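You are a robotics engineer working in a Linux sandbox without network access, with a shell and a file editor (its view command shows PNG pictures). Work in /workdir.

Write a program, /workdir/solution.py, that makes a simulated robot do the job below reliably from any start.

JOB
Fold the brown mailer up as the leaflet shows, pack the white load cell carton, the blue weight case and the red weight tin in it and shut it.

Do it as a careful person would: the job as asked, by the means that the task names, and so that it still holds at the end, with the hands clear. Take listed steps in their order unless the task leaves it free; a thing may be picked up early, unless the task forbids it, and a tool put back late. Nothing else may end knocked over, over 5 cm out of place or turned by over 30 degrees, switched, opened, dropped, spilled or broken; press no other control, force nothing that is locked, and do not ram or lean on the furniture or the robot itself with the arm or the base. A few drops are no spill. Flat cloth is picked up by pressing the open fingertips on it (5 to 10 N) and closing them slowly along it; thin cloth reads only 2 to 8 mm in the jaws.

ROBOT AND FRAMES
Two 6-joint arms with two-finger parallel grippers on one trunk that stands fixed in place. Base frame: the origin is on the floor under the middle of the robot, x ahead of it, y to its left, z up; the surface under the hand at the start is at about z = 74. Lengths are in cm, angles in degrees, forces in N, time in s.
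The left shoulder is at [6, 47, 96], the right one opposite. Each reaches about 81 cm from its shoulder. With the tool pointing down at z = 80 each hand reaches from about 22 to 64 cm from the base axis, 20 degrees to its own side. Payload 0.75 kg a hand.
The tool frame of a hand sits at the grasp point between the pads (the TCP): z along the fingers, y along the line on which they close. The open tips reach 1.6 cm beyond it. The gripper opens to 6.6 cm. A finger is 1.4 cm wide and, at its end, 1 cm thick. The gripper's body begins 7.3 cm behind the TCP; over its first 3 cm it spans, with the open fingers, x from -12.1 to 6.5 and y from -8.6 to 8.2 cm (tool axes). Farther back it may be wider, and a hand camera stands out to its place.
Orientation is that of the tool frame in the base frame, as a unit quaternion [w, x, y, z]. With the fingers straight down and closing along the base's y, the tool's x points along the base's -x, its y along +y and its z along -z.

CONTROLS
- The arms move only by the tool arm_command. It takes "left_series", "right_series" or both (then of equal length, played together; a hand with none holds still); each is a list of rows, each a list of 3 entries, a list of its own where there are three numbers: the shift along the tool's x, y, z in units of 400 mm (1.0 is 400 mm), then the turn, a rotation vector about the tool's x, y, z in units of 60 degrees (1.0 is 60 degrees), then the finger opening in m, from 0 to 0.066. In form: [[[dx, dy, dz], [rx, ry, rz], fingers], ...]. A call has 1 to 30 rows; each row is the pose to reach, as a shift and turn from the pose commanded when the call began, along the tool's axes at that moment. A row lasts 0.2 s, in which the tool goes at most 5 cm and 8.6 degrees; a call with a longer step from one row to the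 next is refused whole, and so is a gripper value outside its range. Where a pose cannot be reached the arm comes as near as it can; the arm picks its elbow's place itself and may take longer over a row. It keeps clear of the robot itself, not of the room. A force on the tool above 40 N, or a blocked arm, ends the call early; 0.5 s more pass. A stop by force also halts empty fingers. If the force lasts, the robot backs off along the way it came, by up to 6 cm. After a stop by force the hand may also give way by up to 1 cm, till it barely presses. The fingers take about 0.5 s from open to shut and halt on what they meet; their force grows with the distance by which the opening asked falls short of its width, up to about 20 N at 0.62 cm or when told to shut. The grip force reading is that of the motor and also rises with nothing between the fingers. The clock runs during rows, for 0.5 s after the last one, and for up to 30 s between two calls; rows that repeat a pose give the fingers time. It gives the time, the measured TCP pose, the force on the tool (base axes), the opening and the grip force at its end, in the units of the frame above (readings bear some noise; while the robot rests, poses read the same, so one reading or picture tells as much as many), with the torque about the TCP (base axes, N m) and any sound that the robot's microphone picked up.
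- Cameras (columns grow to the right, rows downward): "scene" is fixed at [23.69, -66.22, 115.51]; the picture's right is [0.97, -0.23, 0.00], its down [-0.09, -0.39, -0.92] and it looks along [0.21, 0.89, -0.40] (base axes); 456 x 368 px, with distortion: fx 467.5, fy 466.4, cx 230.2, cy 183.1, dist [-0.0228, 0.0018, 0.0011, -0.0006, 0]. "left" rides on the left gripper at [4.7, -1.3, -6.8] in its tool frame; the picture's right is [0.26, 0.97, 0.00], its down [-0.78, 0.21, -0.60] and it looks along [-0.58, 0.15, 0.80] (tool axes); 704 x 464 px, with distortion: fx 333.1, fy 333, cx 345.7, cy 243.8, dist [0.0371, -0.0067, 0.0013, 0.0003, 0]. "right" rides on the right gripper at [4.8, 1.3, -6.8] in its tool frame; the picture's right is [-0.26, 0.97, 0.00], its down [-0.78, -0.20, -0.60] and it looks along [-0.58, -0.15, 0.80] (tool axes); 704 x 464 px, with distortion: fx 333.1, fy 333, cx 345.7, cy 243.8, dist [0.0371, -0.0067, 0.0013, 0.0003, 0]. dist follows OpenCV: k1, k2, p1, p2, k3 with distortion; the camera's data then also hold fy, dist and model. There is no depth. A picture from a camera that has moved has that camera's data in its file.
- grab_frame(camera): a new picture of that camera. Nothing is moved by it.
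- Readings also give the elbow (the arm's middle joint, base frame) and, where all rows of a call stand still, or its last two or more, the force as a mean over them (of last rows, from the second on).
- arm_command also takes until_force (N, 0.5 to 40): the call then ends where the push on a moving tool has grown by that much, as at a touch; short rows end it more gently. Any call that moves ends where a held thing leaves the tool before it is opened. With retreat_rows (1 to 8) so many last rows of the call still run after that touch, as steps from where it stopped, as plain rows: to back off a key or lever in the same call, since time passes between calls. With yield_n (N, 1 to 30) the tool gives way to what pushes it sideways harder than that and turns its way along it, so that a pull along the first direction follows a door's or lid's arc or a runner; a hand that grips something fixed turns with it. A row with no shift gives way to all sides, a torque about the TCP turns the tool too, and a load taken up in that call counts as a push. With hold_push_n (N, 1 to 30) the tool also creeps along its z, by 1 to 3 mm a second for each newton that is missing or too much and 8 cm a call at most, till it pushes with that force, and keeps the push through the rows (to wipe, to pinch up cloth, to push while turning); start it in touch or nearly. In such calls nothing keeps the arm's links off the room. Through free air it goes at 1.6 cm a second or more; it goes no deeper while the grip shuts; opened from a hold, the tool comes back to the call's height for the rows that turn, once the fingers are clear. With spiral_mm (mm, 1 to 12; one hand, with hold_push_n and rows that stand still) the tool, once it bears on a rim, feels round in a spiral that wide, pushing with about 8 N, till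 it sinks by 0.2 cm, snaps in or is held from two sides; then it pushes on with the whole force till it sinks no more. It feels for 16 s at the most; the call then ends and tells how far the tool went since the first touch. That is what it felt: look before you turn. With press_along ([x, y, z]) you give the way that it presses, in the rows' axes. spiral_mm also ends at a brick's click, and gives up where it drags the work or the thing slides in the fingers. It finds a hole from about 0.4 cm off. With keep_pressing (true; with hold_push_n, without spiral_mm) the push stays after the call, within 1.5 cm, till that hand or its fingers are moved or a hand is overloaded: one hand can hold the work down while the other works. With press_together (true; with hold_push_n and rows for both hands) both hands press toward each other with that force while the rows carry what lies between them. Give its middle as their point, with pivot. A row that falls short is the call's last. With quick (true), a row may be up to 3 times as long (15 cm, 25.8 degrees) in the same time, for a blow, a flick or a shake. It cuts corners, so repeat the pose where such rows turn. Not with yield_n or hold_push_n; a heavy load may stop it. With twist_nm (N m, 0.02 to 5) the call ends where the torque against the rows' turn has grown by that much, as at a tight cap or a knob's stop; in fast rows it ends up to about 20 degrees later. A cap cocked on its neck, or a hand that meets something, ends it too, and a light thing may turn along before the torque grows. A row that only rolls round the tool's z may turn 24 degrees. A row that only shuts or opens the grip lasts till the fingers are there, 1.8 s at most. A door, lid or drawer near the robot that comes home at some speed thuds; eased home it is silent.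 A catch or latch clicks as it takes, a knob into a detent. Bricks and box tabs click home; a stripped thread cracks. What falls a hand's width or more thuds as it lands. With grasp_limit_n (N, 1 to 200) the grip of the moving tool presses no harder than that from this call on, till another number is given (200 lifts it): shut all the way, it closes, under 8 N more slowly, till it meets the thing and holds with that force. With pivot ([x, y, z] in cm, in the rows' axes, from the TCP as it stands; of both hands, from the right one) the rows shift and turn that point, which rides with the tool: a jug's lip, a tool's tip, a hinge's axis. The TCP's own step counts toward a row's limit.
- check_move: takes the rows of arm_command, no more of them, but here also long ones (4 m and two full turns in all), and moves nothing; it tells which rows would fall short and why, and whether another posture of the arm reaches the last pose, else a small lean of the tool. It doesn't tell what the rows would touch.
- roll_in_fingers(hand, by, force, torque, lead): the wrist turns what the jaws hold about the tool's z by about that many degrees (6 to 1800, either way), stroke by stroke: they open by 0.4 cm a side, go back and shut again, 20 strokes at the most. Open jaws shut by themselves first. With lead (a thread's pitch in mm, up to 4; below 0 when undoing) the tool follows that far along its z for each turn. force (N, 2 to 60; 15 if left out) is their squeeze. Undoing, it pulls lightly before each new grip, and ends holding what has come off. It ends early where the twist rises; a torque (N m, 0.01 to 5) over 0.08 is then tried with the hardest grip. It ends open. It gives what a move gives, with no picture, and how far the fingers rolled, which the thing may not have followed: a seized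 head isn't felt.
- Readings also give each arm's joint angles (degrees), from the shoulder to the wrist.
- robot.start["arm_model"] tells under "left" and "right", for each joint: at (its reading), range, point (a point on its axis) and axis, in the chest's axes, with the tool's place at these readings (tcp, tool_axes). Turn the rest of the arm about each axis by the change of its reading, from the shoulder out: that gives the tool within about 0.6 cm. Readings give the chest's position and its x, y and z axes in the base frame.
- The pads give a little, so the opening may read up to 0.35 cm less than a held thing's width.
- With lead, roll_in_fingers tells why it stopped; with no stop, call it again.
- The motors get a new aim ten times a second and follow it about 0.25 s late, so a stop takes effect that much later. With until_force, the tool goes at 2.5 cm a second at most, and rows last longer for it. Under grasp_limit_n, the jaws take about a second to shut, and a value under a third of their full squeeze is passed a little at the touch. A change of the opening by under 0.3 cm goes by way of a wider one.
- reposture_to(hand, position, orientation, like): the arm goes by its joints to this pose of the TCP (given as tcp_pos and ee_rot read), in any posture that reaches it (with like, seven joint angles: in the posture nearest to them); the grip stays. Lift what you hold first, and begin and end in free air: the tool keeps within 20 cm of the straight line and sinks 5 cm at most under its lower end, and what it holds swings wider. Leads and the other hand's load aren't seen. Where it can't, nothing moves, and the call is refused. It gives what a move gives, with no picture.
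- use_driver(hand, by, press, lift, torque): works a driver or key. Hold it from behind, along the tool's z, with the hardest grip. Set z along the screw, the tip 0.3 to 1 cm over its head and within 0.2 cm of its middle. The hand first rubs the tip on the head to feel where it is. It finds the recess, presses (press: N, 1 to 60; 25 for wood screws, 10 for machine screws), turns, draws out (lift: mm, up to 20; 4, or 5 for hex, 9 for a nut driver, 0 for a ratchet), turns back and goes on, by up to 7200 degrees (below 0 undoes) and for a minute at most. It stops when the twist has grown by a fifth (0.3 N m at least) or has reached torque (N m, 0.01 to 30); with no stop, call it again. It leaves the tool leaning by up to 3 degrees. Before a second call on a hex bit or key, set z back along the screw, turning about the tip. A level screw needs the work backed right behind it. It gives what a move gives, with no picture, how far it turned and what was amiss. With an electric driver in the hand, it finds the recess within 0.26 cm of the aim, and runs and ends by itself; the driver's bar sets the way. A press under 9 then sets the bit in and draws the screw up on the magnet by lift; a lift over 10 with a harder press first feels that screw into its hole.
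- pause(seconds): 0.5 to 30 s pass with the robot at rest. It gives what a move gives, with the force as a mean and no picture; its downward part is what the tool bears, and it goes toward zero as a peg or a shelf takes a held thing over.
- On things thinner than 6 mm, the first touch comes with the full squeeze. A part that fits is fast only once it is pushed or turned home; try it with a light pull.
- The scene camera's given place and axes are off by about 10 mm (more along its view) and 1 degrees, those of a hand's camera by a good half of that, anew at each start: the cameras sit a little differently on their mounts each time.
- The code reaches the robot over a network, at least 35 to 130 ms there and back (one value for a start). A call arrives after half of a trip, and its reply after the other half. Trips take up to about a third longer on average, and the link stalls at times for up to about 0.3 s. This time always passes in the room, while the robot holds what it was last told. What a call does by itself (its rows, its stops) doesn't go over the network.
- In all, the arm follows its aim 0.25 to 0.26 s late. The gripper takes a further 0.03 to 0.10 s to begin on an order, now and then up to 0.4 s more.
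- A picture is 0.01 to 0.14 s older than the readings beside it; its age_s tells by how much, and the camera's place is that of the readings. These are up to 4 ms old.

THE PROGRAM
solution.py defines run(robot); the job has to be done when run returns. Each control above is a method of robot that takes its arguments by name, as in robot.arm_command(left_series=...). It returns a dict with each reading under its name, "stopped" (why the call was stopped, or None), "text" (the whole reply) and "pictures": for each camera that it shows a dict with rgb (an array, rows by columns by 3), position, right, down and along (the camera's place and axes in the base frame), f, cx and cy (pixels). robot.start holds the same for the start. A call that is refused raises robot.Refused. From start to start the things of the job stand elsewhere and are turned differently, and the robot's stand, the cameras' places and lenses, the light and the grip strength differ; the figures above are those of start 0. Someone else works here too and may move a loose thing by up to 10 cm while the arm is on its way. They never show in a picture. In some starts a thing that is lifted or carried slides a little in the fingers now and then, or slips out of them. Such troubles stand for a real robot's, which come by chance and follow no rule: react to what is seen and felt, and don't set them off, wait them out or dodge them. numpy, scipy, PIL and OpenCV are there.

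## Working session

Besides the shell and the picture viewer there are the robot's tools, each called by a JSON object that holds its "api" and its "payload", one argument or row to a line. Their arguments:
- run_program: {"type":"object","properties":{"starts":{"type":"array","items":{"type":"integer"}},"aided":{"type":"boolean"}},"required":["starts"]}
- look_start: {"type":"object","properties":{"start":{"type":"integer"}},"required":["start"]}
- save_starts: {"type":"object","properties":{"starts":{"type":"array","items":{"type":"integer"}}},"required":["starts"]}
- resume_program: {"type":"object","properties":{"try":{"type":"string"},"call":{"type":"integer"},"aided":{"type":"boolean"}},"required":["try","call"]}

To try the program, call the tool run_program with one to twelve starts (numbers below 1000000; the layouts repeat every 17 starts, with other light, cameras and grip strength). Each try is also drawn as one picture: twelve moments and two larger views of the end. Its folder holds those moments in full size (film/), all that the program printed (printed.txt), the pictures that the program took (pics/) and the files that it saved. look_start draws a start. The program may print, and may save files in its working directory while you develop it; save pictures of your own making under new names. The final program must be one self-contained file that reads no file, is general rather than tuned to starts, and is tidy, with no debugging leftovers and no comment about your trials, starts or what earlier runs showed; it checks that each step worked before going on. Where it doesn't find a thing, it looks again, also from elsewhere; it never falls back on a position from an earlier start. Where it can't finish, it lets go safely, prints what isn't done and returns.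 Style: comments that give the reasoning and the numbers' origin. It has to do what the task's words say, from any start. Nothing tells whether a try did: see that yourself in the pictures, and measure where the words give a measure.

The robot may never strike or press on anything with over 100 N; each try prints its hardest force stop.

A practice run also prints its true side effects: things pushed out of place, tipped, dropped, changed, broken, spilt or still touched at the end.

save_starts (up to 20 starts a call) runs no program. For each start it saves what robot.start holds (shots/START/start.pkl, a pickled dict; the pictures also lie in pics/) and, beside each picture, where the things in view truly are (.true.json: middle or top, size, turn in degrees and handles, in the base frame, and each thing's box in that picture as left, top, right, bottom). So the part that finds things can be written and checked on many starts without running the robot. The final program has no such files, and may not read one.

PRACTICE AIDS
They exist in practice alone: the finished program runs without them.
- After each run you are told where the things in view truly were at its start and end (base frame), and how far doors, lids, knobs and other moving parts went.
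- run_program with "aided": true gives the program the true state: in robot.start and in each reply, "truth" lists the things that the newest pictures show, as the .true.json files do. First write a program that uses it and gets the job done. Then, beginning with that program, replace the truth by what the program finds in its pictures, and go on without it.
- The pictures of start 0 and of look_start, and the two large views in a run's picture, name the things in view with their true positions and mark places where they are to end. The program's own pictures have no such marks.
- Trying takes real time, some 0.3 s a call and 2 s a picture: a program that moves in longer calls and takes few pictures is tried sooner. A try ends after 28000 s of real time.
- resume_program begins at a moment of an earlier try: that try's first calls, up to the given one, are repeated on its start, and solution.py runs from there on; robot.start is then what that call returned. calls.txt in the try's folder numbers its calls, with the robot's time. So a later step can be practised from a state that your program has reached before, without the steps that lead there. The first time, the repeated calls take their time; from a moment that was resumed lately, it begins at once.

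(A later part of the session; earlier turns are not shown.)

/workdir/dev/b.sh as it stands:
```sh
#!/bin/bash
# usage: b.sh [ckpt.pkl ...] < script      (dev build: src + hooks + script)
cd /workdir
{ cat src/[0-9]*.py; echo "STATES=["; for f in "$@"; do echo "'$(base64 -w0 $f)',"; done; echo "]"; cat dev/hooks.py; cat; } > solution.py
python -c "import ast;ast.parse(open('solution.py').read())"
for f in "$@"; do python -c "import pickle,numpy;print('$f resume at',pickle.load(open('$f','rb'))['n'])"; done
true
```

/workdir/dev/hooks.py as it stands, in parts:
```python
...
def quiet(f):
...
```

```bash
cd /workdir; cp -r src /tmp/src_ctx17_a; cat src/[0-9]*.py > /tmp/solution_ctx17_a.py; awk 'length>124' /tmp/solution_ctx17_a.py; sed -n 120,200p dev/hooks.py; cat dev/sl.sh; dev/b.sh <<'E'
run=quiet(whole)
E
```

```text
        sys.stdout=out; print(open('log.txt').read()[-60:])
    return run

def whole(robot):
    "the real run() with checkpoints after each stage"
    w=Job(Spy(robot)); t=time.time()
    try:
        for name in STAGES:
            getattr(w,'begin' if name=='survey' else name)()
            if name=='survey': print('mailer',w.mailer.place.round(2),len(w.sightings),len(w.rests),'edge',w.table.edge,items_line(w)); draw_table(w)
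            ckpt(w,name)
        print('ALL DONE')
    except GiveUp as e: print('GIVEUP',e); w.give_up()
    except Exception: print(traceback.format_exc()[-700:])
    print('real',round(time.time()-t))
#!/bin/bash
python3 - "$1" <<'P'
import sys,re
for l in open([p for p in ('/workdir/runs/'+sys.argv[1]+'/'+n for n in ('log.txt','printed.txt')) if __import__('os').path.exists(p)][0]):
    l=re.sub(r' +',' ',l.rstrip())
    m=re.search(r'\w ([rl]) \[',l)
    if m and 'dM' in l:
        h=m.group(1).upper(); head,tail=l.rsplit('] ',1)
        l=head.replace('[ ','[')+'] '+' '.join(t[1:].replace('outer','o').replace('inner','i').replace('top','t') for t in sorted(tail.split()[1:],key=lambda t:'otifb'.find(t[1])) if t[0]==h and '=' in t)
    print(l[:150])
P
```

{"api": "run_program", "payload": {
  "starts": [200,201,202,203,204,205,206,207,208,209,210,211]
}}

```text
start 200: the program ran to its end; ended at 1623 s after 631 calls; force stops 0; side effects: none; picture: runs/095_start200/film.png
truly, at the start (base frame, cm): brown mailer middle [32.3, 15.8, 74.1], turned -80.0 degrees; white load cell carton middle [53.3, -16.2, 74.8], turned -30.0 degrees; brown mailer inside top [32.7, 15.9, 74.3], turned -80.0 degrees; blue weight case middle [35.6, -15.3, 74.8], turned 76.0 degrees; red weight tin middle [42.3, -7.5, 74.8], turned 23.0 degrees; brown mailer right outer wall middle [34.4, 4.2, 74.1], turned to -0.0 degrees (shut 90.0, open 0.0); brown mailer right inner wall middle [35.5, -2.1, 74.1], turned to 0.0 degrees (shut 90.0, open 0.0); brown mailer front wall middle [23.9, 14.3, 74.1], turned to 0.0 degrees (shut 90.0, open 0.0); brown mailer back wall middle [40.8, 17.3, 74.1], turned to -0.0 degrees (shut 90.0, open 0.0); brown mailer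 right front ear middle [26.0, 3.5, 74.1], turned to -0.0 degrees (shut 90.0, open 0.0); brown mailer right back ear middle [42.6, 6.5, 74.1], turned to 0.0 degrees (shut 90.0, open 0.0); brown mailer right wall top middle [35.0, 1.1, 74.1], turned to 0.0 degrees (shut 90.0, open 0.0); brown mailer left outer wall middle [30.3, 27.4, 74.1], turned to -0.0 degrees (shut 90.0, open 0.0); brown mailer left front ear middle [22.1, 25.1, 74.1], turned to -0.0 degrees (shut 90.0, open 0.0); brown mailer left back ear middle [38.7, 28.1, 74.1], turned to 0.0 degrees (shut 90.0, open 0.0); brown mailer lid middle [49.0, 18.8, 74.1], turned to -0.0 degrees (shut 90.0, open 0.0)
truly, at the end (base frame, cm): brown mailer middle [35.1, 2.5, 74.1], turned -85.0 degrees; blue spacer middle [36.5, -37.5, 74.6], turned -95.0 degrees; bar load cell middle [29.0, -33.5, 76.5], turned -90.0 degrees; balance base middle [36.5, -57.0, 76.8], turned -90.0 degrees; thumb nut middle [44.0, -37.0, 74.7], turned 0.0 degrees; blue spacer middle [36.5, -29.0, 74.6], turned -86.0 degrees; pan pad middle [51.5, -41.5, 74.9], turned -90.0 degrees; pan pad middle [52.1, -46.5, 74.9], turned -90.0 degrees; pan pad middle [51.5, -51.5, 74.9], turned -90.0 degrees; thumb nut middle [44.0, -29.0, 74.7], turned 0.0 degrees; bubble level middle [51.5, -35.5, 74.8], turned -90.0 degrees; pan pad middle [52.1, -56.5, 74.9], turned -90.0 degrees; overload stop middle [51.5, -29.0, 74.6], turned -90.0 degrees; display module middle [52.0, -64.8, 75.1], turned -90.0 degrees; brown mailer left wall top middle [34.4, 11.0, 79.9], turned to 90.9 degrees (shut 90.0, open 0.0); brown mailer left outer wall middle [34.3, 11.4, 77.1], turned to 89.5 degrees (shut 90.0, open 0.0)
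truly, parts that move: brown mailer right outer wall turns from 90 (shut) to 0 (open) degrees: -0 at the start, -0 to 90.4 on the way, 89.5 at the end; brown mailer right inner wall turns from 90 (shut) to 0 (open) degrees: 0 at the start, 0 to 109.4 on the way, 92.4 at the end; brown mailer front wall turns from 90 (shut) to 0 (open) degrees: 0 at the start, 0 to 146.5 on the way, 84.4 at the end; brown mailer back wall turns from 90 (shut) to 0 (open) degrees: -0 at the start, -0.1 to 161.5 on the way, 91 at the end; brown mailer right front ear turns from 90 (shut) to 0 (open) degrees: -0 at the start, -23.4 to 148.5 on the way, 89.4 at the end; brown mailer right back ear turns from 90 (shut) to 0 (open) degrees: 0 at the start, -78.9 to 150 on the way, 89.5 at the end; brown mailer right wall top turns from 90 (shut) to 0 (open) degrees: 0 at the start, 0 to 99 on the way, 86.9 at the end; brown mailer left outer wall turns from 90 (shut) to 0 (open) degrees: -0 at the start, -0.2 to 90.4 on the way, 89.5 at the end
0)
CKPT close 631 t 1623 pics 88 cpu 189
ALL DONE
real 1717

start 201: the program ran to its end; ended at 1587 s after 621 calls; force stops 0; side effects: none; picture: runs/095_start201/film.png
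truly, at the start (base frame, cm): brown mailer middle [30.6, 17.7, 74.1], turned -86.0 degrees; white load cell carton middle [55.1, -3.9, 74.8], turned -58.0 degrees; brown mailer inside top [31.0, 17.7, 74.3], turned -86.0 degrees; blue weight case middle [28.2, -13.3, 74.8], turned 74.0 degrees; red weight tin middle [47.9, -16.9, 74.8], turned -40.0 degrees; brown mailer right outer wall middle [31.4, 5.9, 74.1], turned to -0.0 degrees (shut 90.0, open 0.0); brown mailer back wall middle [39.1, 18.3, 74.1], turned to -0.0 degrees (shut 90.0, open 0.0); brown mailer right inner wall middle [31.9, -0.5, 74.1], turned to 0.0 degrees (shut 90.0, open 0.0); brown mailer right back ear middle [39.8, 7.3, 74.1], turned to 0.0 degrees (shut 90.0, open 0.0); brown mailer front wall middle [22.1, 17.0, 74.1], turned to -0.0 degrees (shut 90.0, open 0.0); brown mailer right wall top middle [31.7, 2.7, 74.1], turned to 0.0 degrees (shut 90.0, open 0.0); brown mailer right front ear middle [23.0, 6.1, 74.1], turned to -0.0 degrees (shut 90.0, open 0.0); brown mailer left outer wall middle [29.7, 29.4, 74.1], turned to -0.0 degrees (shut 90.0, open 0.0); blue spacer middle [36.5, -29.0, 74.6], turned -86.0 degrees; brown mailer lid middle [47.5, 18.9, 74.1], turned to -0.0 degrees (shut 90.0, open 0.0); brown mailer right lid wing middle [48.3, 9.1, 74.1], turned to 0.0 degrees (shut 90.0, open 0.0)
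truly, at the end (base frame, cm): brown mailer middle [34.8, 2.5, 74.1], turned -83.0 degrees; blue spacer middle [36.5, -37.5, 74.6], turned -95.0 degrees; bar load cell middle [29.0, -33.5, 76.5], turned -90.0 degrees; balance base middle [36.5, -57.0, 76.8], turned -90.0 degrees; thumb nut middle [44.0, -37.0, 74.7], turned 0.0 degrees; blue spacer middle [36.5, -29.0, 74.6], turned -86.0 degrees; pan pad middle [51.5, -41.5, 74.9], turned -90.0 degrees; pan pad middle [52.1, -46.5, 74.9], turned -90.0 degrees; thumb nut middle [44.0, -29.0, 74.7], turned 0.0 degrees; pan pad middle [51.5, -51.5, 74.9], turned -90.0 degrees; bubble level middle [51.5, -35.5, 74.8], turned -90.0 degrees; pan pad middle [52.1, -56.5, 74.9], turned -90.0 degrees; overload stop middle [51.5, -29.0, 74.6], turned -90.0 degrees; display module middle [52.0, -64.8, 75.1], turned -90.0 degrees; brown mailer left wall top middle [33.8, 11.0, 80.0], turned to 89.7 degrees (shut 90.0, open 0.0); brown mailer left outer wall middle [33.8, 11.3, 77.1], turned to 89.5 degrees (shut 90.0, open 0.0)
truly, parts that move: brown mailer right outer wall turns from 90 (shut) to 0 (open) degrees: -0 at the start, -0.1 to 90.4 on the way, 89.5 at the end; brown mailer back wall turns from 90 (shut) to 0 (open) degrees: -0 at the start, -0.1 to 160.9 on the way, 91 at the end; brown mailer right inner wall turns from 90 (shut) to 0 (open) degrees: 0 at the start, -0.1 to 109.6 on the way, 92.3 at the end; brown mailer right back ear turns from 90 (shut) to 0 (open) degrees: 0 at the start, -78.1 to 148.9 on the way, 89.5 at the end; brown mailer front wall turns from 90 (shut) to 0 (open) degrees: -0 at the start, -0 to 146.5 on the way, 84.2 at the end; brown mailer right wall top turns from 90 (shut)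 to 0 (open) degrees: 0 at the start, 0 to 98.4 on the way, 87 at the end; brown mailer right front ear turns from 90 (shut) to 0 (open) degrees: -0 at the start, -23.6 to 149.1 on the way, 89.4 at the end; brown mailer left outer wall turns from 90 (shut) to 0 (open) degrees: -0 at the start, -0.1 to 90.4 on the way, 89.5 at the end
7)
CKPT close 621 t 1587 pics 86 cpu 208
ALL DONE
real 1716

start 202: the program ran to its end; ended at 1531 s after 627 calls; force stops 0; side effects: none; picture: runs/095_start202/film.png
truly, at the start (base frame, cm): brown mailer middle [33.2, 19.7, 74.1], turned -59.0 degrees; white load cell carton middle [45.0, -20.4, 74.8], turned -95.0 degrees; brown mailer inside top [33.6, 19.9, 74.3], turned -59.0 degrees; blue weight case middle [35.8, -12.8, 74.8], turned -155.0 degrees; red weight tin middle [28.2, -15.9, 74.8], turned 178.0 degrees; blue spacer middle [36.5, -29.0, 74.6], turned -86.0 degrees; brown mailer front wall middle [26.0, 15.2, 74.1], turned to 0.0 degrees (shut 90.0, open 0.0); thumb nut middle [44.0, -29.0, 74.7], turned 0.0 degrees; brown mailer right front ear middle [31.8, 5.9, 74.1], turned to -0.0 degrees (shut 90.0, open 0.0); brown mailer right outer wall middle [39.3, 9.6, 74.1], turned to -0.0 degrees (shut 90.0, open 0.0); bar load cell middle [29.0, -33.5, 76.5], turned -90.0 degrees; brown mailer back wall middle [40.6, 24.1, 74.1], turned to -0.0 degrees (shut 90.0, open 0.0); brown mailer right wall top middle [41.0, 6.9, 74.1], turned to 0.0 degrees (shut 90.0, open 0.0); brown mailer right inner wall middle [42.7, 4.2, 74.1], turned to 0.0 degrees (shut 90.0, open 0.0); brown mailer right back ear middle [46.1, 14.7, 74.1], turned to 0.0 degrees (shut 90.0, open 0.0); brown mailer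 left front ear middle [20.3, 24.7, 74.1], turned to -0.0 degrees (shut 90.0, open 0.0)
truly, at the end (base frame, cm): brown mailer middle [35.8, 2.5, 74.1], turned -81.0 degrees; white load cell carton middle [35.4, 6.2, 75.1], turned -168.0 degrees; blue spacer middle [36.5, -37.5, 74.6], turned -95.0 degrees; bar load cell middle [29.0, -33.5, 76.5], turned -90.0 degrees; balance base middle [36.5, -57.0, 76.8], turned -90.0 degrees; thumb nut middle [44.0, -37.0, 74.7], turned 0.0 degrees; blue spacer middle [36.5, -29.0, 74.6], turned -86.0 degrees; pan pad middle [51.5, -41.5, 74.9], turned -90.0 degrees; pan pad middle [52.1, -46.5, 74.9], turned -90.0 degrees; pan pad middle [51.5, -51.5, 74.9], turned -90.0 degrees; thumb nut middle [44.0, -29.0, 74.7], turned 0.0 degrees; bubble level middle [51.5, -35.5, 74.8], turned -90.0 degrees; pan pad middle [52.1, -56.5, 74.9], turned -90.0 degrees; overload stop middle [51.5, -29.0, 74.6], turned -90.0 degrees; display module middle [52.0, -64.8, 75.1], turned -90.0 degrees; brown mailer left wall top middle [34.4, 10.9, 80.0], turned to 88.3 degrees (shut 90.0, open 0.0)
truly, parts that move: brown mailer front wall turns from 90 (shut) to 0 (open) degrees: 0 at the start, 0 to 146.9 on the way, 84 at the end; brown mailer right front ear turns from 90 (shut) to 0 (open) degrees: -0 at the start, -24.5 to 149.5 on the way, 89.4 at the end; brown mailer right outer wall turns from 90 (shut) to 0 (open) degrees: -0 at the start, -0.1 to 90.4 on the way, 89.5 at the end; brown mailer back wall turns from 90 (shut) to 0 (open) degrees: -0 at the start, -0.1 to 161.2 on the way, 91.3 at the end; brown mailer right wall top turns from 90 (shut) to 0 (open) degrees: 0 at the start, 0 to 98.7 on the way, 85.3 at the end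; brown mailer right inner wall turns from 90 (shut) to 0 (open) degrees: 0 at the start, 0 to 110 on the way, 94 at the end; brown mailer right back ear turns from 90 (shut) to 0 (open) degrees: 0 at the start, -78.9 to 148.6 on the way, 89.5 at the end; brown mailer left front ear turns from 90 (shut) to 0 (open) degrees: -0 at the start, -24.5 to 148 on the way, 89.4 at the end
7)
CKPT close 627 t 1531 pics 88 cpu 199
ALL DONE
real 1677

start 203: the program ran to its end; ended at 1580 s after 632 calls; force stops 0; side effects: none; picture: runs/095_start203/film.png
truly, at the start (base frame, cm): brown mailer middle [37.3, 21.1, 74.1], turned -69.0 degrees; white load cell carton middle [58.6, -10.7, 74.8], turned 112.0 degrees; brown mailer inside top [37.6, 21.2, 74.3], turned -69.0 degrees; blue weight case middle [34.4, -8.9, 74.8], turned -28.0 degrees; red weight tin middle [42.5, -17.6, 74.8], turned -76.0 degrees; brown mailer left back ear middle [41.3, 34.3, 74.1], turned to 0.0 degrees (shut 90.0, open 0.0); brown mailer back wall middle [45.3, 24.1, 74.1], turned to -0.0 degrees (shut 90.0, open 0.0); brown mailer left lid wing middle [49.8, 36.3, 74.1], turned to 0.0 degrees (shut 90.0, open 0.0); brown mailer lid middle [53.1, 27.0, 74.1], turned to -0.0 degrees (shut 90.0, open 0.0); brown mailer left outer wall middle [33.1, 32.1, 74.1], turned to -0.0 degrees (shut 90.0, open 0.0); brown mailer left wall top middle [32.0, 35.1, 74.1], turned to 0.0 degrees (shut 90.0, open 0.0); brown mailer tuck flap middle [60.6, 29.8, 74.1], turned to -0.0 degrees (shut 90.0, open 0.0); brown mailer left inner wall middle [30.9, 38.1, 74.1], turned to 0.0 degrees (shut 90.0, open 0.0); brown mailer right lid wing middle [56.7, 17.9, 74.1], turned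 to 0.0 degrees (shut 90.0, open 0.0); brown mailer right back ear middle [49.0, 13.8, 74.1], turned to 0.0 degrees (shut 90.0, open 0.0); brown mailer left front ear middle [25.5, 28.4, 74.1], turned to -0.0 degrees (shut 90.0, open 0.0)
truly, at the end (base frame, cm): brown mailer middle [35.5, 2.4, 74.1], turned -83.0 degrees; blue spacer middle [36.5, -37.5, 74.6], turned -95.0 degrees; bar load cell middle [29.0, -33.5, 76.5], turned -90.0 degrees; balance base middle [36.5, -57.0, 76.8], turned -90.0 degrees; thumb nut middle [44.0, -37.0, 74.7], turned 0.0 degrees; blue spacer middle [36.5, -29.0, 74.6], turned -86.0 degrees; pan pad middle [51.5, -41.5, 74.9], turned -90.0 degrees; pan pad middle [52.1, -46.5, 74.9], turned -90.0 degrees; pan pad middle [51.5, -51.5, 74.9], turned -90.0 degrees; thumb nut middle [44.0, -29.0, 74.7], turned 0.0 degrees; bubble level middle [51.5, -35.5, 74.8], turned -90.0 degrees; pan pad middle [52.1, -56.5, 74.9], turned -90.0 degrees; overload stop middle [51.5, -29.0, 74.6], turned -90.0 degrees; display module middle [52.0, -64.8, 75.1], turned -90.0 degrees; brown mailer left wall top middle [34.4, 10.9, 80.0], turned to 86.9 degrees (shut 90.0, open 0.0); brown mailer left outer wall middle [34.4, 11.2, 77.1], turned to 89.5 degrees (shut 90.0, open 0.0)
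truly, parts that move: brown mailer left back ear turns from 90 (shut) to 0 (open) degrees: 0 at the start, -78.3 to 147.9 on the way, 89.5 at the end; brown mailer back wall turns from 90 (shut) to 0 (open) degrees: -0 at the start, -0.1 to 160.9 on the way, 90.9 at the end; brown mailer left lid wing turns from 90 (shut) to 0 (open) degrees: 0 at the start, -4.7 to 120.2 on the way, 88.9 at the end; brown mailer lid turns from 90 (shut) to 0 (open) degrees: -0 at the start, -89.8 to 91.6 on the way, 91.5 at the end; brown mailer left outer wall turns from 90 (shut) to 0 (open) degrees: -0 at the start, -0 to 90.4 on the way, 89.5 at the end; brown mailer left wall top turns from 90 (shut) to 0 (open) degrees: 0 at the start, -0.5 to 98.6 on the way, 86.9 at the end; brown mailer tuck flap turns from 90 (shut) to 0 (open) degrees: -0 at the start, -1.9 to 118 on the way, 87.9 at the end; brown mailer left inner wall turns from 90 (shut) to 0 (open) degrees: 0 at the start, -0.4 to 109.9 on the way, 92.4 at the end
6)
CKPT close 632 t 1580 pics 91 cpu 225
ALL DONE
real 1721

start 204: the program ran to its end; ended at 1530 s after 607 calls; force stops 0; side effects: none; picture: runs/095_start204/film.png
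truly, at the start (base frame, cm): brown mailer middle [38.3, 18.0, 74.1], turned -99.0 degrees; white load cell carton middle [43.3, -12.3, 74.8], turned -72.0 degrees; brown mailer inside top [38.7, 17.9, 74.3], turned -99.0 degrees; blue weight case middle [31.4, -10.7, 74.8], turned 151.0 degrees; red weight tin middle [54.9, -19.4, 74.8], turned 167.0 degrees; brown mailer front wall middle [29.8, 19.3, 74.1], turned to 0.0 degrees (shut 90.0, open 0.0); brown mailer right front ear middle [28.3, 8.4, 74.1], turned to -0.0 degrees (shut 90.0, open 0.0); brown mailer right outer wall middle [36.5, 6.4, 74.1], turned to -0.0 degrees (shut 90.0, open 0.0); brown mailer right wall top middle [36.0, 3.2, 74.1], turned to 0.0 degrees (shut 90.0, open 0.0); brown mailer right inner wall middle [35.5, 0.0, 74.1], turned to 0.0 degrees (shut 90.0, open 0.0); brown mailer back wall middle [46.7, 16.7, 74.1], turned to -0.0 degrees (shut 90.0, open 0.0); brown mailer right back ear middle [44.9, 5.9, 74.1], turned to 0.0 degrees (shut 90.0, open 0.0); brown mailer left front ear middle [31.6, 30.1, 74.1], turned to -0.0 degrees (shut 90.0, open 0.0); brown mailer left outer wall middle [40.0, 29.6, 74.1], turned to -0.0 degrees (shut 90.0, open 0.0); brown mailer left wall top middle [40.5, 32.8, 74.1], turned to 0.0 degrees (shut 90.0, open 0.0); brown mailer left back ear middle [48.2, 27.6, 74.1], turned to 0.0 degrees (shut 90.0, open 0.0)
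truly, at the end (base frame, cm): brown mailer middle [35.0, 2.8, 74.1], turned -84.0 degrees; blue spacer middle [36.5, -37.5, 74.6], turned -95.0 degrees; bar load cell middle [29.0, -33.5, 76.5], turned -90.0 degrees; balance base middle [36.5, -57.0, 76.8], turned -90.0 degrees; thumb nut middle [44.0, -37.0, 74.7], turned 0.0 degrees; blue spacer middle [36.5, -29.0, 74.6], turned -86.0 degrees; pan pad middle [51.5, -41.5, 74.9], turned -90.0 degrees; pan pad middle [52.1, -46.5, 74.9], turned -90.0 degrees; pan pad middle [51.5, -51.5, 74.9], turned -90.0 degrees; thumb nut middle [44.0, -29.0, 74.7], turned 0.0 degrees; bubble level middle [51.5, -35.5, 74.8], turned -90.0 degrees; pan pad middle [52.1, -56.5, 74.9], turned -90.0 degrees; overload stop middle [51.5, -29.0, 74.6], turned -90.0 degrees; display module middle [52.0, -64.8, 75.1], turned -90.0 degrees; brown mailer left wall top middle [34.2, 11.3, 80.0], turned to 87.3 degrees (shut 90.0, open 0.0); brown mailer left outer wall middle [34.2, 11.6, 77.1], turned to 89.5 degrees (shut 90.0, open 0.0)
truly, parts that move: brown mailer front wall turns from 90 (shut) to 0 (open) degrees: 0 at the start, 0 to 147 on the way, 87.2 at the end; brown mailer right front ear turns from 90 (shut) to 0 (open) degrees: -0 at the start, -25 to 149.1 on the way, 89.5 at the end; brown mailer right outer wall turns from 90 (shut) to 0 (open) degrees: -0 at the start, -0.1 to 90.4 on the way, 89.5 at the end; brown mailer right wall top turns from 90 (shut) to 0 (open) degrees: 0 at the start, 0 to 99.7 on the way, 84.5 at the end; brown mailer right inner wall turns from 90 (shut) to 0 (open) degrees: 0 at the start, 0 to 110.1 on the way, 94.8 at the end; brown mailer back wall turns from 90 (shut) to 0 (open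) degrees: -0 at the start, -0.1 to 160.8 on the way, 89.4 at the end; brown mailer right back ear turns from 90 (shut) to 0 (open) degrees: 0 at the start, -77.9 to 149.5 on the way, 89.5 at the end; brown mailer left front ear turns from 90 (shut) to 0 (open) degrees: -0 at the start, -25 to 145.5 on the way, 89.5 at the end
8)
CKPT close 607 t 1530 pics 84 cpu 196
ALL DONE
real 1651

start 205: the program ran to its end; ended at 1654 s after 632 calls; force stops 0; side effects: none; picture: runs/095_start205/film.png
truly, at the start (base frame, cm): brown mailer middle [32.2, 25.6, 74.1], turned -75.0 degrees; white load cell carton middle [30.0, -4.3, 74.8], turned -142.0 degrees; brown mailer inside top [32.6, 25.7, 74.3], turned -75.0 degrees; blue weight case middle [40.8, -5.8, 74.8], turned 138.0 degrees; red weight tin middle [45.9, 5.7, 74.8], turned 113.0 degrees; brown mailer right inner wall middle [36.8, 8.0, 74.1], turned to 0.0 degrees (shut 90.0, open 0.0); brown mailer right wall top middle [36.0, 11.1, 74.1], turned to 0.0 degrees (shut 90.0, open 0.0); brown mailer left lid wing middle [46.1, 39.5, 74.1], turned to 0.0 degrees (shut 90.0, open 0.0); brown mailer lid middle [48.5, 29.9, 74.1], turned to -0.0 degrees (shut 90.0, open 0.0); brown mailer left back ear middle [37.5, 38.4, 74.1], turned to 0.0 degrees (shut 90.0, open 0.0); brown mailer right outer wall middle [35.2, 14.2, 74.1], turned to -0.0 degrees (shut 90.0, open 0.0); brown mailer back wall middle [40.4, 27.8, 74.1], turned to -0.0 degrees (shut 90.0, open 0.0); brown mailer right front ear middle [26.9, 12.8, 74.1], turned to -0.0 degrees (shut 90.0, open 0.0); brown mailer tuck flap middle [56.3, 32.0, 74.1], turned to -0.0 degrees (shut 90.0, open 0.0); blue spacer middle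 [36.5, -19.0, 74.6], turned -86.0 degrees; brown mailer right back ear middle [43.1, 17.1, 74.1], turned to 0.0 degrees (shut 90.0, open 0.0)
truly, at the end (base frame, cm): balance base middle [36.5, -47.0, 76.8], turned -90.0 degrees; blue spacer middle [36.5, -27.5, 74.6], turned -95.0 degrees; pan pad middle [51.5, -41.5, 74.9], turned -90.0 degrees; pan pad middle [52.1, -46.5, 74.9], turned -90.0 degrees; pan pad middle [52.1, -36.5, 74.9], turned -90.0 degrees; thumb nut middle [44.0, -27.0, 74.7], turned 0.0 degrees; bar load cell middle [29.0, -23.5, 76.5], turned -90.0 degrees; display module middle [52.0, -54.8, 75.1], turned -90.0 degrees; pan pad middle [51.5, -31.5, 74.9], turned -90.0 degrees; pan carrier middle [32.5, -69.5, 74.8], turned -85.0 degrees; blue spacer middle [36.5, -19.0, 74.6], turned -86.0 degrees; bubble level middle [51.5, -25.5, 74.8], turned -90.0 degrees; thumb nut middle [44.0, -19.0, 74.7], turned 0.0 degrees; brown mailer left wall top middle [33.4, 11.0, 79.9], turned to 90.7 degrees (shut 90.0, open 0.0); round pan middle [49.0, -70.5, 75.3], turned 0.0 degrees; balance leaflet middle [70.4, -47.0, 87.3], turned -90.0 degrees
truly, parts that move: brown mailer right inner wall turns from 90 (shut) to 0 (open) degrees: 0 at the start, 0 to 110.3 on the way, 91.7 at the end; brown mailer right wall top turns from 90 (shut) to 0 (open) degrees: 0 at the start, 0 to 98.5 on the way, 87.6 at the end; brown mailer left lid wing turns from 90 (shut) to 0 (open) degrees: 0 at the start, -5.3 to 121.5 on the way, 88.9 at the end; brown mailer lid turns from 90 (shut) to 0 (open) degrees: -0 at the start, -89.7 to 91.1 on the way, 91.1 at the end; brown mailer left back ear turns from 90 (shut) to 0 (open) degrees: 0 at the start, -78.7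 to 152.4 on the way, 89.5 at the end; brown mailer right outer wall turns from 90 (shut) to 0 (open) degrees: -0 at the start, -0 to 90.4 on the way, 89.5 at the end; brown mailer back wall turns from 90 (shut) to 0 (open) degrees: -0 at the start, -0.1 to 161 on the way, 91.3 at the end; brown mailer right front ear turns from 90 (shut) to 0 (open) degrees: -0 at the start, -20.3 to 149.3 on the way, 89.4 at the end
5)
CKPT close 632 t 1654 pics 85 cpu 198
ALL DONE
real 1709

start 206: the program ran to its end; ended at 1696 s after 671 calls; force stops 0; side effects: none; picture: runs/095_start206/film.png
truly, at the start (base frame, cm): brown mailer middle [35.5, 30.7, 74.1], turned -105.0 degrees; white load cell carton middle [57.3, 8.0, 74.8], turned -110.0 degrees; brown mailer inside top [35.9, 30.6, 74.3], turned -105.0 degrees; blue weight case middle [28.6, -8.8, 74.8], turned 27.0 degrees; red weight tin middle [43.5, -1.4, 74.8], turned -45.0 degrees; brown mailer back wall middle [43.8, 28.4, 74.1], turned to -0.0 degrees (shut 90.0, open 0.0); brown mailer right inner wall middle [30.7, 13.1, 74.1], turned to 0.0 degrees (shut 90.0, open 0.0); brown mailer left outer wall middle [38.7, 42.0, 74.1], turned to -0.0 degrees (shut 90.0, open 0.0); brown mailer left back ear middle [46.6, 39.0, 74.1], turned to 0.0 degrees (shut 90.0, open 0.0); brown mailer front wall middle [27.3, 32.9, 74.1], turned to 0.0 degrees (shut 90.0, open 0.0); brown mailer right wall top middle [31.6, 16.2, 74.1], turned to 0.0 degrees (shut 90.0, open 0.0); brown mailer left wall top middle [39.5, 45.1, 74.1], turned to 0.0 degrees (shut 90.0, open 0.0); brown mailer right outer wall middle [32.4, 19.3, 74.1], turned to -0.0 degrees (shut 90.0, open 0.0); brown mailer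 right back ear middle [40.7, 17.8, 74.1], turned to 0.0 degrees (shut 90.0, open 0.0); brown mailer left front ear middle [30.3, 43.5, 74.1], turned to -0.0 degrees (shut 90.0, open 0.0); brown mailer lid middle [51.9, 26.2, 74.1], turned to -0.0 degrees (shut 90.0, open 0.0)
truly, at the end (base frame, cm): brown mailer middle [34.6, 2.8, 74.1], turned -86.0 degrees; balance base middle [36.5, -47.0, 76.8], turned -90.0 degrees; pan pad middle [51.5, -41.5, 74.9], turned -90.0 degrees; blue spacer middle [36.5, -27.5, 74.6], turned -95.0 degrees; pan pad middle [52.1, -46.5, 74.9], turned -90.0 degrees; pan pad middle [52.1, -36.5, 74.9], turned -90.0 degrees; display module middle [52.0, -54.8, 75.1], turned -90.0 degrees; thumb nut middle [44.0, -27.0, 74.7], turned 0.0 degrees; bar load cell middle [29.0, -23.5, 76.5], turned -90.0 degrees; pan pad middle [51.5, -31.5, 74.9], turned -90.0 degrees; pan carrier middle [32.5, -69.5, 74.8], turned -85.0 degrees; blue spacer middle [36.5, -19.0, 74.6], turned -86.0 degrees; bubble level middle [51.5, -25.5, 74.8], turned -90.0 degrees; thumb nut middle [44.0, -19.0, 74.7], turned 0.0 degrees; brown mailer left wall top middle [34.0, 11.3, 79.9], turned to 90.5 degrees (shut 90.0, open 0.0); round pan middle [49.0, -70.5, 75.3], turned 0.0 degrees
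truly, parts that move: brown mailer back wall turns from 90 (shut) to 0 (open) degrees: -0 at the start, -0.1 to 161.1 on the way, 91.3 at the end; brown mailer right inner wall turns from 90 (shut) to 0 (open) degrees: 0 at the start, 0 to 109.6 on the way, 92 at the end; brown mailer left outer wall turns from 90 (shut) to 0 (open) degrees: -0 at the start, -0 to 90.4 on the way, 89.5 at the end; brown mailer left back ear turns from 90 (shut) to 0 (open) degrees: 0 at the start, -78.8 to 151 on the way, 89.5 at the end; brown mailer front wall turns from 90 (shut) to 0 (open) degrees: 0 at the start, 0 to 147 on the way, 84.3 at the end; brown mailer right wall top turns from 90 (shut) to 0 (open) degrees: 0 at the start, 0 to 98.6 on the way, 87.2 at the end; brown mailer left wall top turns from 90 (shut) to 0 (open) degrees: 0 at the start, -0.1 to 99.2 on the way, 90.5 at the end; brown mailer right outer wall turns from 90 (shut) to 0 (open) degrees: -0 at the start, -0 to 90.4 on the way, 89.5 at the end
2)
CKPT close 671 t 1696 pics 88 cpu 202
ALL DONE
real 1763

start 207: the program ran to its end; ended at 1408 s after 662 calls; force stops 1, the hardest at 40 N; side effects: none; picture: runs/095_start207/film.png
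truly, at the start (base frame, cm): brown mailer middle [48.9, 13.7, 74.1], turned 34.0 degrees; white load cell carton middle [55.8, -3.9, 74.8], turned -131.0 degrees; brown mailer inside top [48.6, 14.0, 74.3], turned 34.0 degrees; blue weight case middle [42.9, -12.8, 74.8], turned -116.0 degrees; red weight tin middle [50.7, -19.6, 74.8], turned 115.0 degrees; brown mailer left back ear middle [35.1, 14.6, 74.1], turned to 0.0 degrees (shut 90.0, open 0.0); brown mailer left wall top middle [36.4, 5.4, 74.1], turned to 0.0 degrees (shut 90.0, open 0.0); brown mailer left outer wall middle [39.1, 7.2, 74.1], turned to -0.0 degrees (shut 90.0, open 0.0); brown mailer left inner wall middle [33.7, 3.6, 74.1], turned to 0.0 degrees (shut 90.0, open 0.0); brown mailer left lid wing middle [31.2, 22.4, 74.1], turned to 0.0 degrees (shut 90.0, open 0.0); brown mailer back wall middle [44.1, 20.8, 74.1], turned to -0.0 degrees (shut 90.0, open 0.0); brown mailer lid middle [39.5, 27.8, 74.1], turned to -0.0 degrees (shut 90.0, open 0.0); brown mailer left front ear middle [44.4, 0.6, 74.1], turned to -0.0 degrees (shut 90.0, open 0.0); brown mailer front wall middle [53.6, 6.6, 74.1], turned to 0.0 degrees (shut 90.0, open 0.0); brown mailer tuck flap middle [35.0, 34.5, 74.1], turned to -0.0 degrees (shut 90.0, open 0.0); brown mailer right back ear middle [53.3, 26.8, 74.1], turned to 0.0 degrees (shut 90.0, open 0.0)
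truly, at the end (base frame, cm): brown mailer middle [46.4, -3.2, 74.1], turned -86.0 degrees; white load cell carton middle [37.0, -20.3, 74.8], turned 150.0 degrees; brown mailer inside top [46.8, -3.2, 74.3], turned -86.0 degrees; blue weight case middle [58.1, 34.3, 74.8], turned -30.0 degrees; red weight tin middle [50.7, -19.6, 74.8], turned 115.0 degrees; bar load cell middle [34.0, -33.5, 76.5], turned -90.0 degrees; blue spacer middle [41.5, -37.5, 74.6], turned -95.0 degrees; balance base middle [41.5, -57.0, 76.8], turned -90.0 degrees; thumb nut middle [49.0, -37.0, 74.7], turned 0.0 degrees; blue spacer middle [41.5, -29.0, 74.6], turned -86.0 degrees; thumb nut middle [49.0, -29.0, 74.7], turned 0.0 degrees; pan pad middle [56.5, -41.5, 74.9], turned -90.0 degrees; pan pad middle [57.1, -46.5, 74.9], turned -90.0 degrees; pan pad middle [56.5, -51.5, 74.9], turned -90.0 degrees; bubble level middle [56.5, -35.5, 74.8], turned -90.0 degrees; pan pad middle [57.1, -56.5, 74.9], turned -90.0 degrees
truly, parts that move: brown mailer left back ear turns from 90 (shut) to 0 (open) degrees: 0 at the start, -78.8 to 146.6 on the way, 87.6 at the end; brown mailer left wall top turns from 90 (shut) to 0 (open) degrees: 0 at the start, -0.1 to 98.4 on the way, 56 at the end; brown mailer left outer wall turns from 90 (shut) to 0 (open) degrees: -0 at the start, -0.1 to 90.4 on the way, 52 at the end; brown mailer left inner wall turns from 90 (shut) to 0 (open) degrees: 0 at the start, 0 to 86.2 on the way, 45.7 at the end; brown mailer left lid wing turns from 90 (shut) to 0 (open) degrees: 0 at the start, -5.1 to 92.3 on the way, 11 at the end; brown mailer back wall turns from 90 (shut) to 0 (open) degrees: -0 at the start, -0.1 to 161.1 on the way, 89.8 at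 the end; brown mailer lid turns from 90 (shut) to 0 (open) degrees: -0 at the start, -89 to 5.7 on the way, -49.4 at the end; brown mailer left front ear turns from 90 (shut) to 0 (open) degrees: -0 at the start, -23.7 to 148 on the way, 88.6 at the end
 46 Linner 51
GIVEUP could not lock the left wall
real 1657

start 208: the program ran to its end; ended at 1629 s after 631 calls; force stops 0; side effects: none; picture: runs/095_start208/film.png
truly, at the start (base frame, cm): brown mailer middle [34.8, 8.3, 74.1], turned -77.0 degrees; white load cell carton middle [52.6, -9.3, 74.8], turned 161.0 degrees; brown mailer inside top [35.2, 8.4, 74.3], turned -77.0 degrees; blue weight case middle [61.7, -8.8, 74.8], turned 97.0 degrees; red weight tin middle [54.4, -17.0, 74.8], turned -71.0 degrees; brown mailer left outer wall middle [32.1, 19.8, 74.1], turned to -0.0 degrees (shut 90.0, open 0.0); brown mailer front wall middle [26.5, 6.4, 74.1], turned to 0.0 degrees (shut 90.0, open 0.0); brown mailer back wall middle [43.1, 10.3, 74.1], turned to -0.0 degrees (shut 90.0, open 0.0); brown mailer left front ear middle [24.1, 17.1, 74.1], turned to -0.0 degrees (shut 90.0, open 0.0); brown mailer left wall top middle [31.4, 22.9, 74.1], turned to 0.0 degrees (shut 90.0, open 0.0); brown mailer left back ear middle [40.5, 20.9, 74.1], turned to 0.0 degrees (shut 90.0, open 0.0); brown mailer right inner wall middle [38.9, -9.4, 74.1], turned to 0.0 degrees (shut 90.0, open 0.0); brown mailer left inner wall middle [30.6, 26.0, 74.1], turned to 0.0 degrees (shut 90.0, open 0.0); brown mailer right wall top middle [38.2, -6.3, 74.1], turned to 0.0 degrees (shut 90.0, open 0.0); brown mailer right front ear middle [29.1, -4.3, 74.1], turned to -0.0 degrees (shut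 90.0, open 0.0); brown mailer right outer wall middle [37.5, -3.1, 74.1], turned to -0.0 degrees (shut 90.0, open 0.0)
truly, at the end (base frame, cm): brown mailer middle [35.4, 1.6, 74.1], turned -85.0 degrees; blue spacer middle [36.5, -37.5, 74.6], turned -95.0 degrees; bar load cell middle [29.0, -33.5, 76.5], turned -90.0 degrees; balance base middle [36.5, -57.0, 76.8], turned -90.0 degrees; thumb nut middle [44.0, -37.0, 74.7], turned 0.0 degrees; blue spacer middle [36.5, -29.0, 74.6], turned -86.0 degrees; pan pad middle [51.5, -41.5, 74.9], turned -90.0 degrees; pan pad middle [52.1, -46.5, 74.9], turned -90.0 degrees; pan pad middle [51.5, -51.5, 74.9], turned -90.0 degrees; thumb nut middle [44.0, -29.0, 74.7], turned 0.0 degrees; bubble level middle [51.5, -35.5, 74.8], turned -90.0 degrees; pan pad middle [52.1, -56.5, 74.9], turned -90.0 degrees; overload stop middle [51.5, -29.0, 74.6], turned -90.0 degrees; display module middle [52.0, -64.8, 75.1], turned -90.0 degrees; brown mailer left wall top middle [34.6, 10.1, 80.0], turned to 85.7 degrees (shut 90.0, open 0.0); brown mailer left outer wall middle [34.6, 10.4, 77.1], turned to 89.5 degrees (shut 90.0, open 0.0)
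truly, parts that move: brown mailer left outer wall turns from 90 (shut) to 0 (open) degrees: -0 at the start, -0 to 90.4 on the way, 89.5 at the end; brown mailer front wall turns from 90 (shut) to 0 (open) degrees: 0 at the start, 0 to 145.4 on the way, 86.4 at the end; brown mailer back wall turns from 90 (shut) to 0 (open) degrees: -0 at the start, -0.1 to 160.2 on the way, 89.5 at the end; brown mailer left front ear turns from 90 (shut) to 0 (open) degrees: -0 at the start, -20.4 to 151.5 on the way, 89.5 at the end; brown mailer left wall top turns from 90 (shut) to 0 (open) degrees: 0 at the start, 0 to 98.9 on the way, 85.7 at the end; brown mailer left back ear turns from 90 (shut) to 0 (open) degrees: 0 at the start, -76.1 to 146.2 on the way, 89.5 at the end; brown mailer right inner wall turns from 90 (shut) to 0 (open) degrees: 0 at the start, -0.1 to 108 on the way, 94.3 at the end; brown mailer left inner wall turns from 90 (shut) to 0 (open) degrees: 0 at the start, 0 to 103.1 on the way, 93.5 at the end
9)
CKPT close 631 t 1629 pics 92 cpu 222
ALL DONE
real 1779

start 209: the program ran to its end; ended at 1713 s after 656 calls; force stops 0; side effects: none; picture: runs/095_start209/film.png
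truly, at the start (base frame, cm): brown mailer middle [38.0, 24.2, 74.1], turned -110.0 degrees; white load cell carton middle [47.0, -15.4, 74.8], turned 141.0 degrees; brown mailer inside top [38.3, 24.1, 74.3], turned -110.0 degrees; blue weight case middle [48.2, -4.0, 74.8], turned 142.0 degrees; red weight tin middle [59.6, -2.2, 74.8], turned -97.0 degrees; brown mailer right inner wall middle [31.7, 7.2, 74.1], turned to 0.0 degrees (shut 90.0, open 0.0); blue spacer middle [41.5, -24.0, 74.6], turned -86.0 degrees; brown mailer left outer wall middle [42.0, 35.3, 74.1], turned to -0.0 degrees (shut 90.0, open 0.0); brown mailer right wall top middle [32.8, 10.2, 74.1], turned to 0.0 degrees (shut 90.0, open 0.0); brown mailer left back ear middle [49.6, 31.7, 74.1], turned to 0.0 degrees (shut 90.0, open 0.0); brown mailer back wall middle [46.0, 21.3, 74.1], turned to -0.0 degrees (shut 90.0, open 0.0); brown mailer left wall top middle [43.1, 38.3, 74.1], turned to 0.0 degrees (shut 90.0, open 0.0); bar load cell middle [34.0, -28.5, 76.5], turned -90.0 degrees; brown mailer left front ear middle [33.8, 37.5, 74.1], turned to -0.0 degrees (shut 90.0, open 0.0); brown mailer front wall middle [30.0, 27.2, 74.1], turned to 0.0 degrees (shut 90.0, open 0.0); brown mailer left inner wall middle [44.2, 41.3, 74.1], turned to 0.0 degrees (shut 90.0, open 0.0)
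truly, at the end (base frame, cm): brown mailer middle [35.8, 2.3, 74.1], turned -86.0 degrees; white load cell carton middle [36.2, 7.8, 75.1], turned 178.0 degrees; brown mailer inside top [36.2, 2.3, 74.3], turned -86.0 degrees; blue weight case middle [37.7, 0.1, 75.1], turned 94.0 degrees; red weight tin middle [33.3, -0.9, 75.1], turned -157.0 degrees; balance base middle [41.5, -52.0, 76.8], turned -90.0 degrees; blue spacer middle [41.5, -32.5, 74.6], turned -95.0 degrees; bar load cell middle [34.0, -28.5, 76.5], turned -90.0 degrees; thumb nut middle [49.0, -32.0, 74.7], turned 0.0 degrees; pan pad middle [56.5, -46.5, 74.9], turned -90.0 degrees; blue spacer middle [41.5, -24.0, 74.6], turned -86.0 degrees; pan pad middle [57.1, -41.5, 74.9], turned -90.0 degrees; pan pad middle [57.1, -51.5, 74.9], turned -90.0 degrees; pan pad middle [56.5, -36.5, 74.9], turned -90.0 degrees; thumb nut middle [49.0, -24.0, 74.7], turned 0.0 degrees; display module middle [57.0, -59.8, 75.1], turned -90.0 degrees
truly, parts that move: brown mailer right inner wall turns from 90 (shut) to 0 (open) degrees: 0 at the start, -0.1 to 108.8 on the way, 94.9 at the end; brown mailer left outer wall turns from 90 (shut) to 0 (open) degrees: -0 at the start, -0 to 90.4 on the way, 89.5 at the end; brown mailer right wall top turns from 90 (shut) to 0 (open) degrees: 0 at the start, 0 to 99.3 on the way, 84.4 at the end; brown mailer left back ear turns from 90 (shut) to 0 (open) degrees: 0 at the start, -78.1 to 148.7 on the way, 89.5 at the end; brown mailer back wall turns from 90 (shut) to 0 (open) degrees: -0 at the start, -0.1 to 160.8 on the way, 90.2 at the end; brown mailer left wall top turns from 90 (shut) to 0 (open) degrees: 0 at the start, 0 to 98.6 on the way, 86.9 at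 the end; brown mailer left front ear turns from 90 (shut) to 0 (open) degrees: -0 at the start, -21.5 to 148.2 on the way, 89.4 at the end; brown mailer front wall turns from 90 (shut) to 0 (open) degrees: 0 at the start, 0 to 145.8 on the way, 84.9 at the end
5)
CKPT close 656 t 1713 pics 93 cpu 224
ALL DONE
real 1852

start 210: the program ran to its end; ended at 1624 s after 637 calls; force stops 1, the hardest at 40 N; side effects: none; picture: runs/095_start210/film.png
truly, at the start (base frame, cm): brown mailer middle [41.3, 27.8, 74.1], turned -99.0 degrees; white load cell carton middle [38.4, -5.5, 74.8], turned -169.0 degrees; brown mailer inside top [41.7, 27.7, 74.3], turned -99.0 degrees; blue weight case middle [56.5, -18.6, 74.8], turned -163.0 degrees; red weight tin middle [47.7, -8.2, 74.8], turned 42.0 degrees; brown mailer right front ear middle [31.3, 18.2, 74.1], turned to -0.0 degrees (shut 90.0, open 0.0); brown mailer right outer wall middle [39.6, 16.2, 74.1], turned to -0.0 degrees (shut 90.0, open 0.0); brown mailer front wall middle [32.9, 29.1, 74.1], turned to 0.0 degrees (shut 90.0, open 0.0); brown mailer right wall top middle [39.1, 13.0, 74.1], turned to 0.0 degrees (shut 90.0, open 0.0); brown mailer right inner wall middle [38.6, 9.8, 74.1], turned to 0.0 degrees (shut 90.0, open 0.0); brown mailer right back ear middle [48.0, 15.7, 74.1], turned to 0.0 degrees (shut 90.0, open 0.0); blue spacer middle [41.5, -24.0, 74.6], turned -86.0 degrees; brown mailer back wall middle [49.8, 26.5, 74.1], turned to -0.0 degrees (shut 90.0, open 0.0); bar load cell middle [34.0, -28.5, 76.5], turned -90.0 degrees; brown mailer left front ear middle [34.6, 39.9, 74.1], turned to -0.0 degrees (shut 90.0, open 0.0); brown mailer left outer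 wall middle [43.1, 39.4, 74.1], turned to -0.0 degrees (shut 90.0, open 0.0)
truly, at the end (base frame, cm): balance base middle [41.5, -52.0, 76.8], turned -90.0 degrees; blue spacer middle [41.5, -32.5, 74.6], turned -95.0 degrees; bar load cell middle [34.0, -28.5, 76.5], turned -90.0 degrees; thumb nut middle [49.0, -32.0, 74.7], turned 0.0 degrees; pan pad middle [56.5, -46.5, 74.9], turned -90.0 degrees; blue spacer middle [41.5, -24.0, 74.6], turned -86.0 degrees; pan pad middle [57.1, -41.5, 74.9], turned -90.0 degrees; pan pad middle [57.1, -51.5, 74.9], turned -90.0 degrees; pan pad middle [56.5, -36.5, 74.9], turned -90.0 degrees; thumb nut middle [49.0, -24.0, 74.7], turned 0.0 degrees; bubble level middle [56.5, -30.5, 74.8], turned -90.0 degrees; display module middle [57.0, -59.8, 75.1], turned -90.0 degrees; pan carrier middle [37.5, -74.5, 74.8], turned -85.0 degrees; brown mailer left wall top middle [34.7, 10.8, 80.0], turned to 86.8 degrees (shut 90.0, open 0.0); overload stop middle [56.5, -24.0, 74.6], turned -90.0 degrees; brown mailer left outer wall middle [34.7, 11.1, 77.1], turned to 89.5 degrees (shut 90.0, open 0.0)
truly, parts that move: brown mailer right front ear turns from 90 (shut) to 0 (open) degrees: -0 at the start, -26.1 to 148.7 on the way, 89.5 at the end; brown mailer right outer wall turns from 90 (shut) to 0 (open) degrees: -0 at the start, -0 to 90.4 on the way, 89.5 at the end; brown mailer front wall turns from 90 (shut) to 0 (open) degrees: 0 at the start, 0 to 147.4 on the way, 87.1 at the end; brown mailer right wall top turns from 90 (shut) to 0 (open) degrees: 0 at the start, 0 to 99.8 on the way, 86.5 at the end; brown mailer right inner wall turns from 90 (shut) to 0 (open) degrees: 0 at the start, 0 to 107 on the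 way, 92.8 at the end; brown mailer right back ear turns from 90 (shut) to 0 (open) degrees: 0 at the start, -78.9 to 141.5 on the way, 89.5 at the end; brown mailer back wall turns from 90 (shut) to 0 (open) degrees: -0 at the start, -0.1 to 161.3 on the way, 89.2 at the end; brown mailer left front ear turns from 90 (shut) to 0 (open) degrees: -0 at the start, -26.1 to 147.9 on the way, 89.5 at the end
4)
CKPT close 637 t 1624 pics 89 cpu 207
ALL DONE
real 1790

start 211: the program ran to its end; ended at 1647 s after 643 calls; force stops 0; side effects: none; picture: runs/095_start211/film.png
truly, at the start (base frame, cm): brown mailer middle [35.1, 13.4, 74.1], turned -73.0 degrees; white load cell carton middle [52.7, -11.6, 74.8], turned -56.0 degrees; brown mailer inside top [35.5, 13.5, 74.3], turned -73.0 degrees; blue weight case middle [42.5, -13.5, 74.8], turned -100.0 degrees; red weight tin middle [32.3, -15.6, 74.8], turned 47.0 degrees; brown mailer front wall middle [27.0, 10.9, 74.1], turned to 0.0 degrees (shut 90.0, open 0.0); brown mailer left outer wall middle [31.6, 24.6, 74.1], turned to -0.0 degrees (shut 90.0, open 0.0); brown mailer back wall middle [43.3, 16.0, 74.1], turned to -0.0 degrees (shut 90.0, open 0.0); brown mailer left front ear middle [23.8, 21.4, 74.1], turned to -0.0 degrees (shut 90.0, open 0.0); brown mailer left wall top middle [30.6, 27.7, 74.1], turned to 0.0 degrees (shut 90.0, open 0.0); brown mailer left back ear middle [39.8, 26.4, 74.1], turned to 0.0 degrees (shut 90.0, open 0.0); brown mailer right outer wall middle [38.6, 2.2, 74.1], turned to -0.0 degrees (shut 90.0, open 0.0); brown mailer right front ear middle [30.3, 0.4, 74.1], turned to -0.0 degrees (shut 90.0, open 0.0); brown mailer left inner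 wall middle [29.7, 30.7, 74.1], turned to 0.0 degrees (shut 90.0, open 0.0); brown mailer right back ear middle [46.4, 5.5, 74.1], turned to 0.0 degrees (shut 90.0, open 0.0); brown mailer right wall top middle [39.6, -0.9, 74.1], turned to 0.0 degrees (shut 90.0, open 0.0)
truly, at the end (base frame, cm): brown mailer middle [35.6, 1.5, 74.1], turned -83.0 degrees; blue spacer middle [36.5, -37.5, 74.6], turned -95.0 degrees; balance base middle [36.5, -57.0, 76.8], turned -90.0 degrees; bar load cell middle [29.0, -33.5, 76.5], turned -90.0 degrees; thumb nut middle [44.0, -37.0, 74.7], turned 0.0 degrees; blue spacer middle [36.5, -29.0, 74.6], turned -86.0 degrees; pan pad middle [51.5, -41.5, 74.9], turned -90.0 degrees; pan pad middle [52.1, -46.5, 74.9], turned -90.0 degrees; pan pad middle [51.5, -51.5, 74.9], turned -90.0 degrees; thumb nut middle [44.0, -29.0, 74.7], turned 0.0 degrees; bubble level middle [51.5, -35.5, 74.8], turned -90.0 degrees; pan pad middle [52.1, -56.5, 74.9], turned -90.0 degrees; overload stop middle [51.5, -29.0, 74.6], turned -90.0 degrees; display module middle [52.0, -64.8, 75.1], turned -90.0 degrees; brown mailer left wall top middle [34.7, 9.9, 80.0], turned to 89.1 degrees (shut 90.0, open 0.0); brown mailer left outer wall middle [34.6, 10.3, 77.1], turned to 89.5 degrees (shut 90.0, open 0.0)
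truly, parts that move: brown mailer front wall turns from 90 (shut) to 0 (open) degrees: 0 at the start, 0 to 146.5 on the way, 86.8 at the end; brown mailer left outer wall turns from 90 (shut) to 0 (open) degrees: -0 at the start, -0 to 90.4 on the way, 89.5 at the end; brown mailer back wall turns from 90 (shut) to 0 (open) degrees: -0 at the start, -0.1 to 161.3 on the way, 90.8 at the end; brown mailer left front ear turns from 90 (shut) to 0 (open) degrees: -0 at the start, -23.4 to 147.7 on the way, 89.5 at the end; brown mailer left wall top turns from 90 (shut) to 0 (open) degrees: 0 at the start, 0 to 98.9 on the way, 89.1 at the end; brown mailer left back ear turns from 90 (shut) to 0 (open) degrees: 0 at the start, -78.9 to 150.7 on the way, 89.5 at the end; brown mailer right outer wall turns from 90 (shut) to 0 (open) degrees: -0 at the start, -0 to 90.4 on the way, 89.5 at the end; brown mailer right front ear turns from 90 (shut) to 0 (open) degrees: -0 at the start, -23.4 to 148.2 on the way, 89.5 at the end
2)
CKPT close 643 t 1647 pics 94 cpu 202
ALL DONE
real 1798
```

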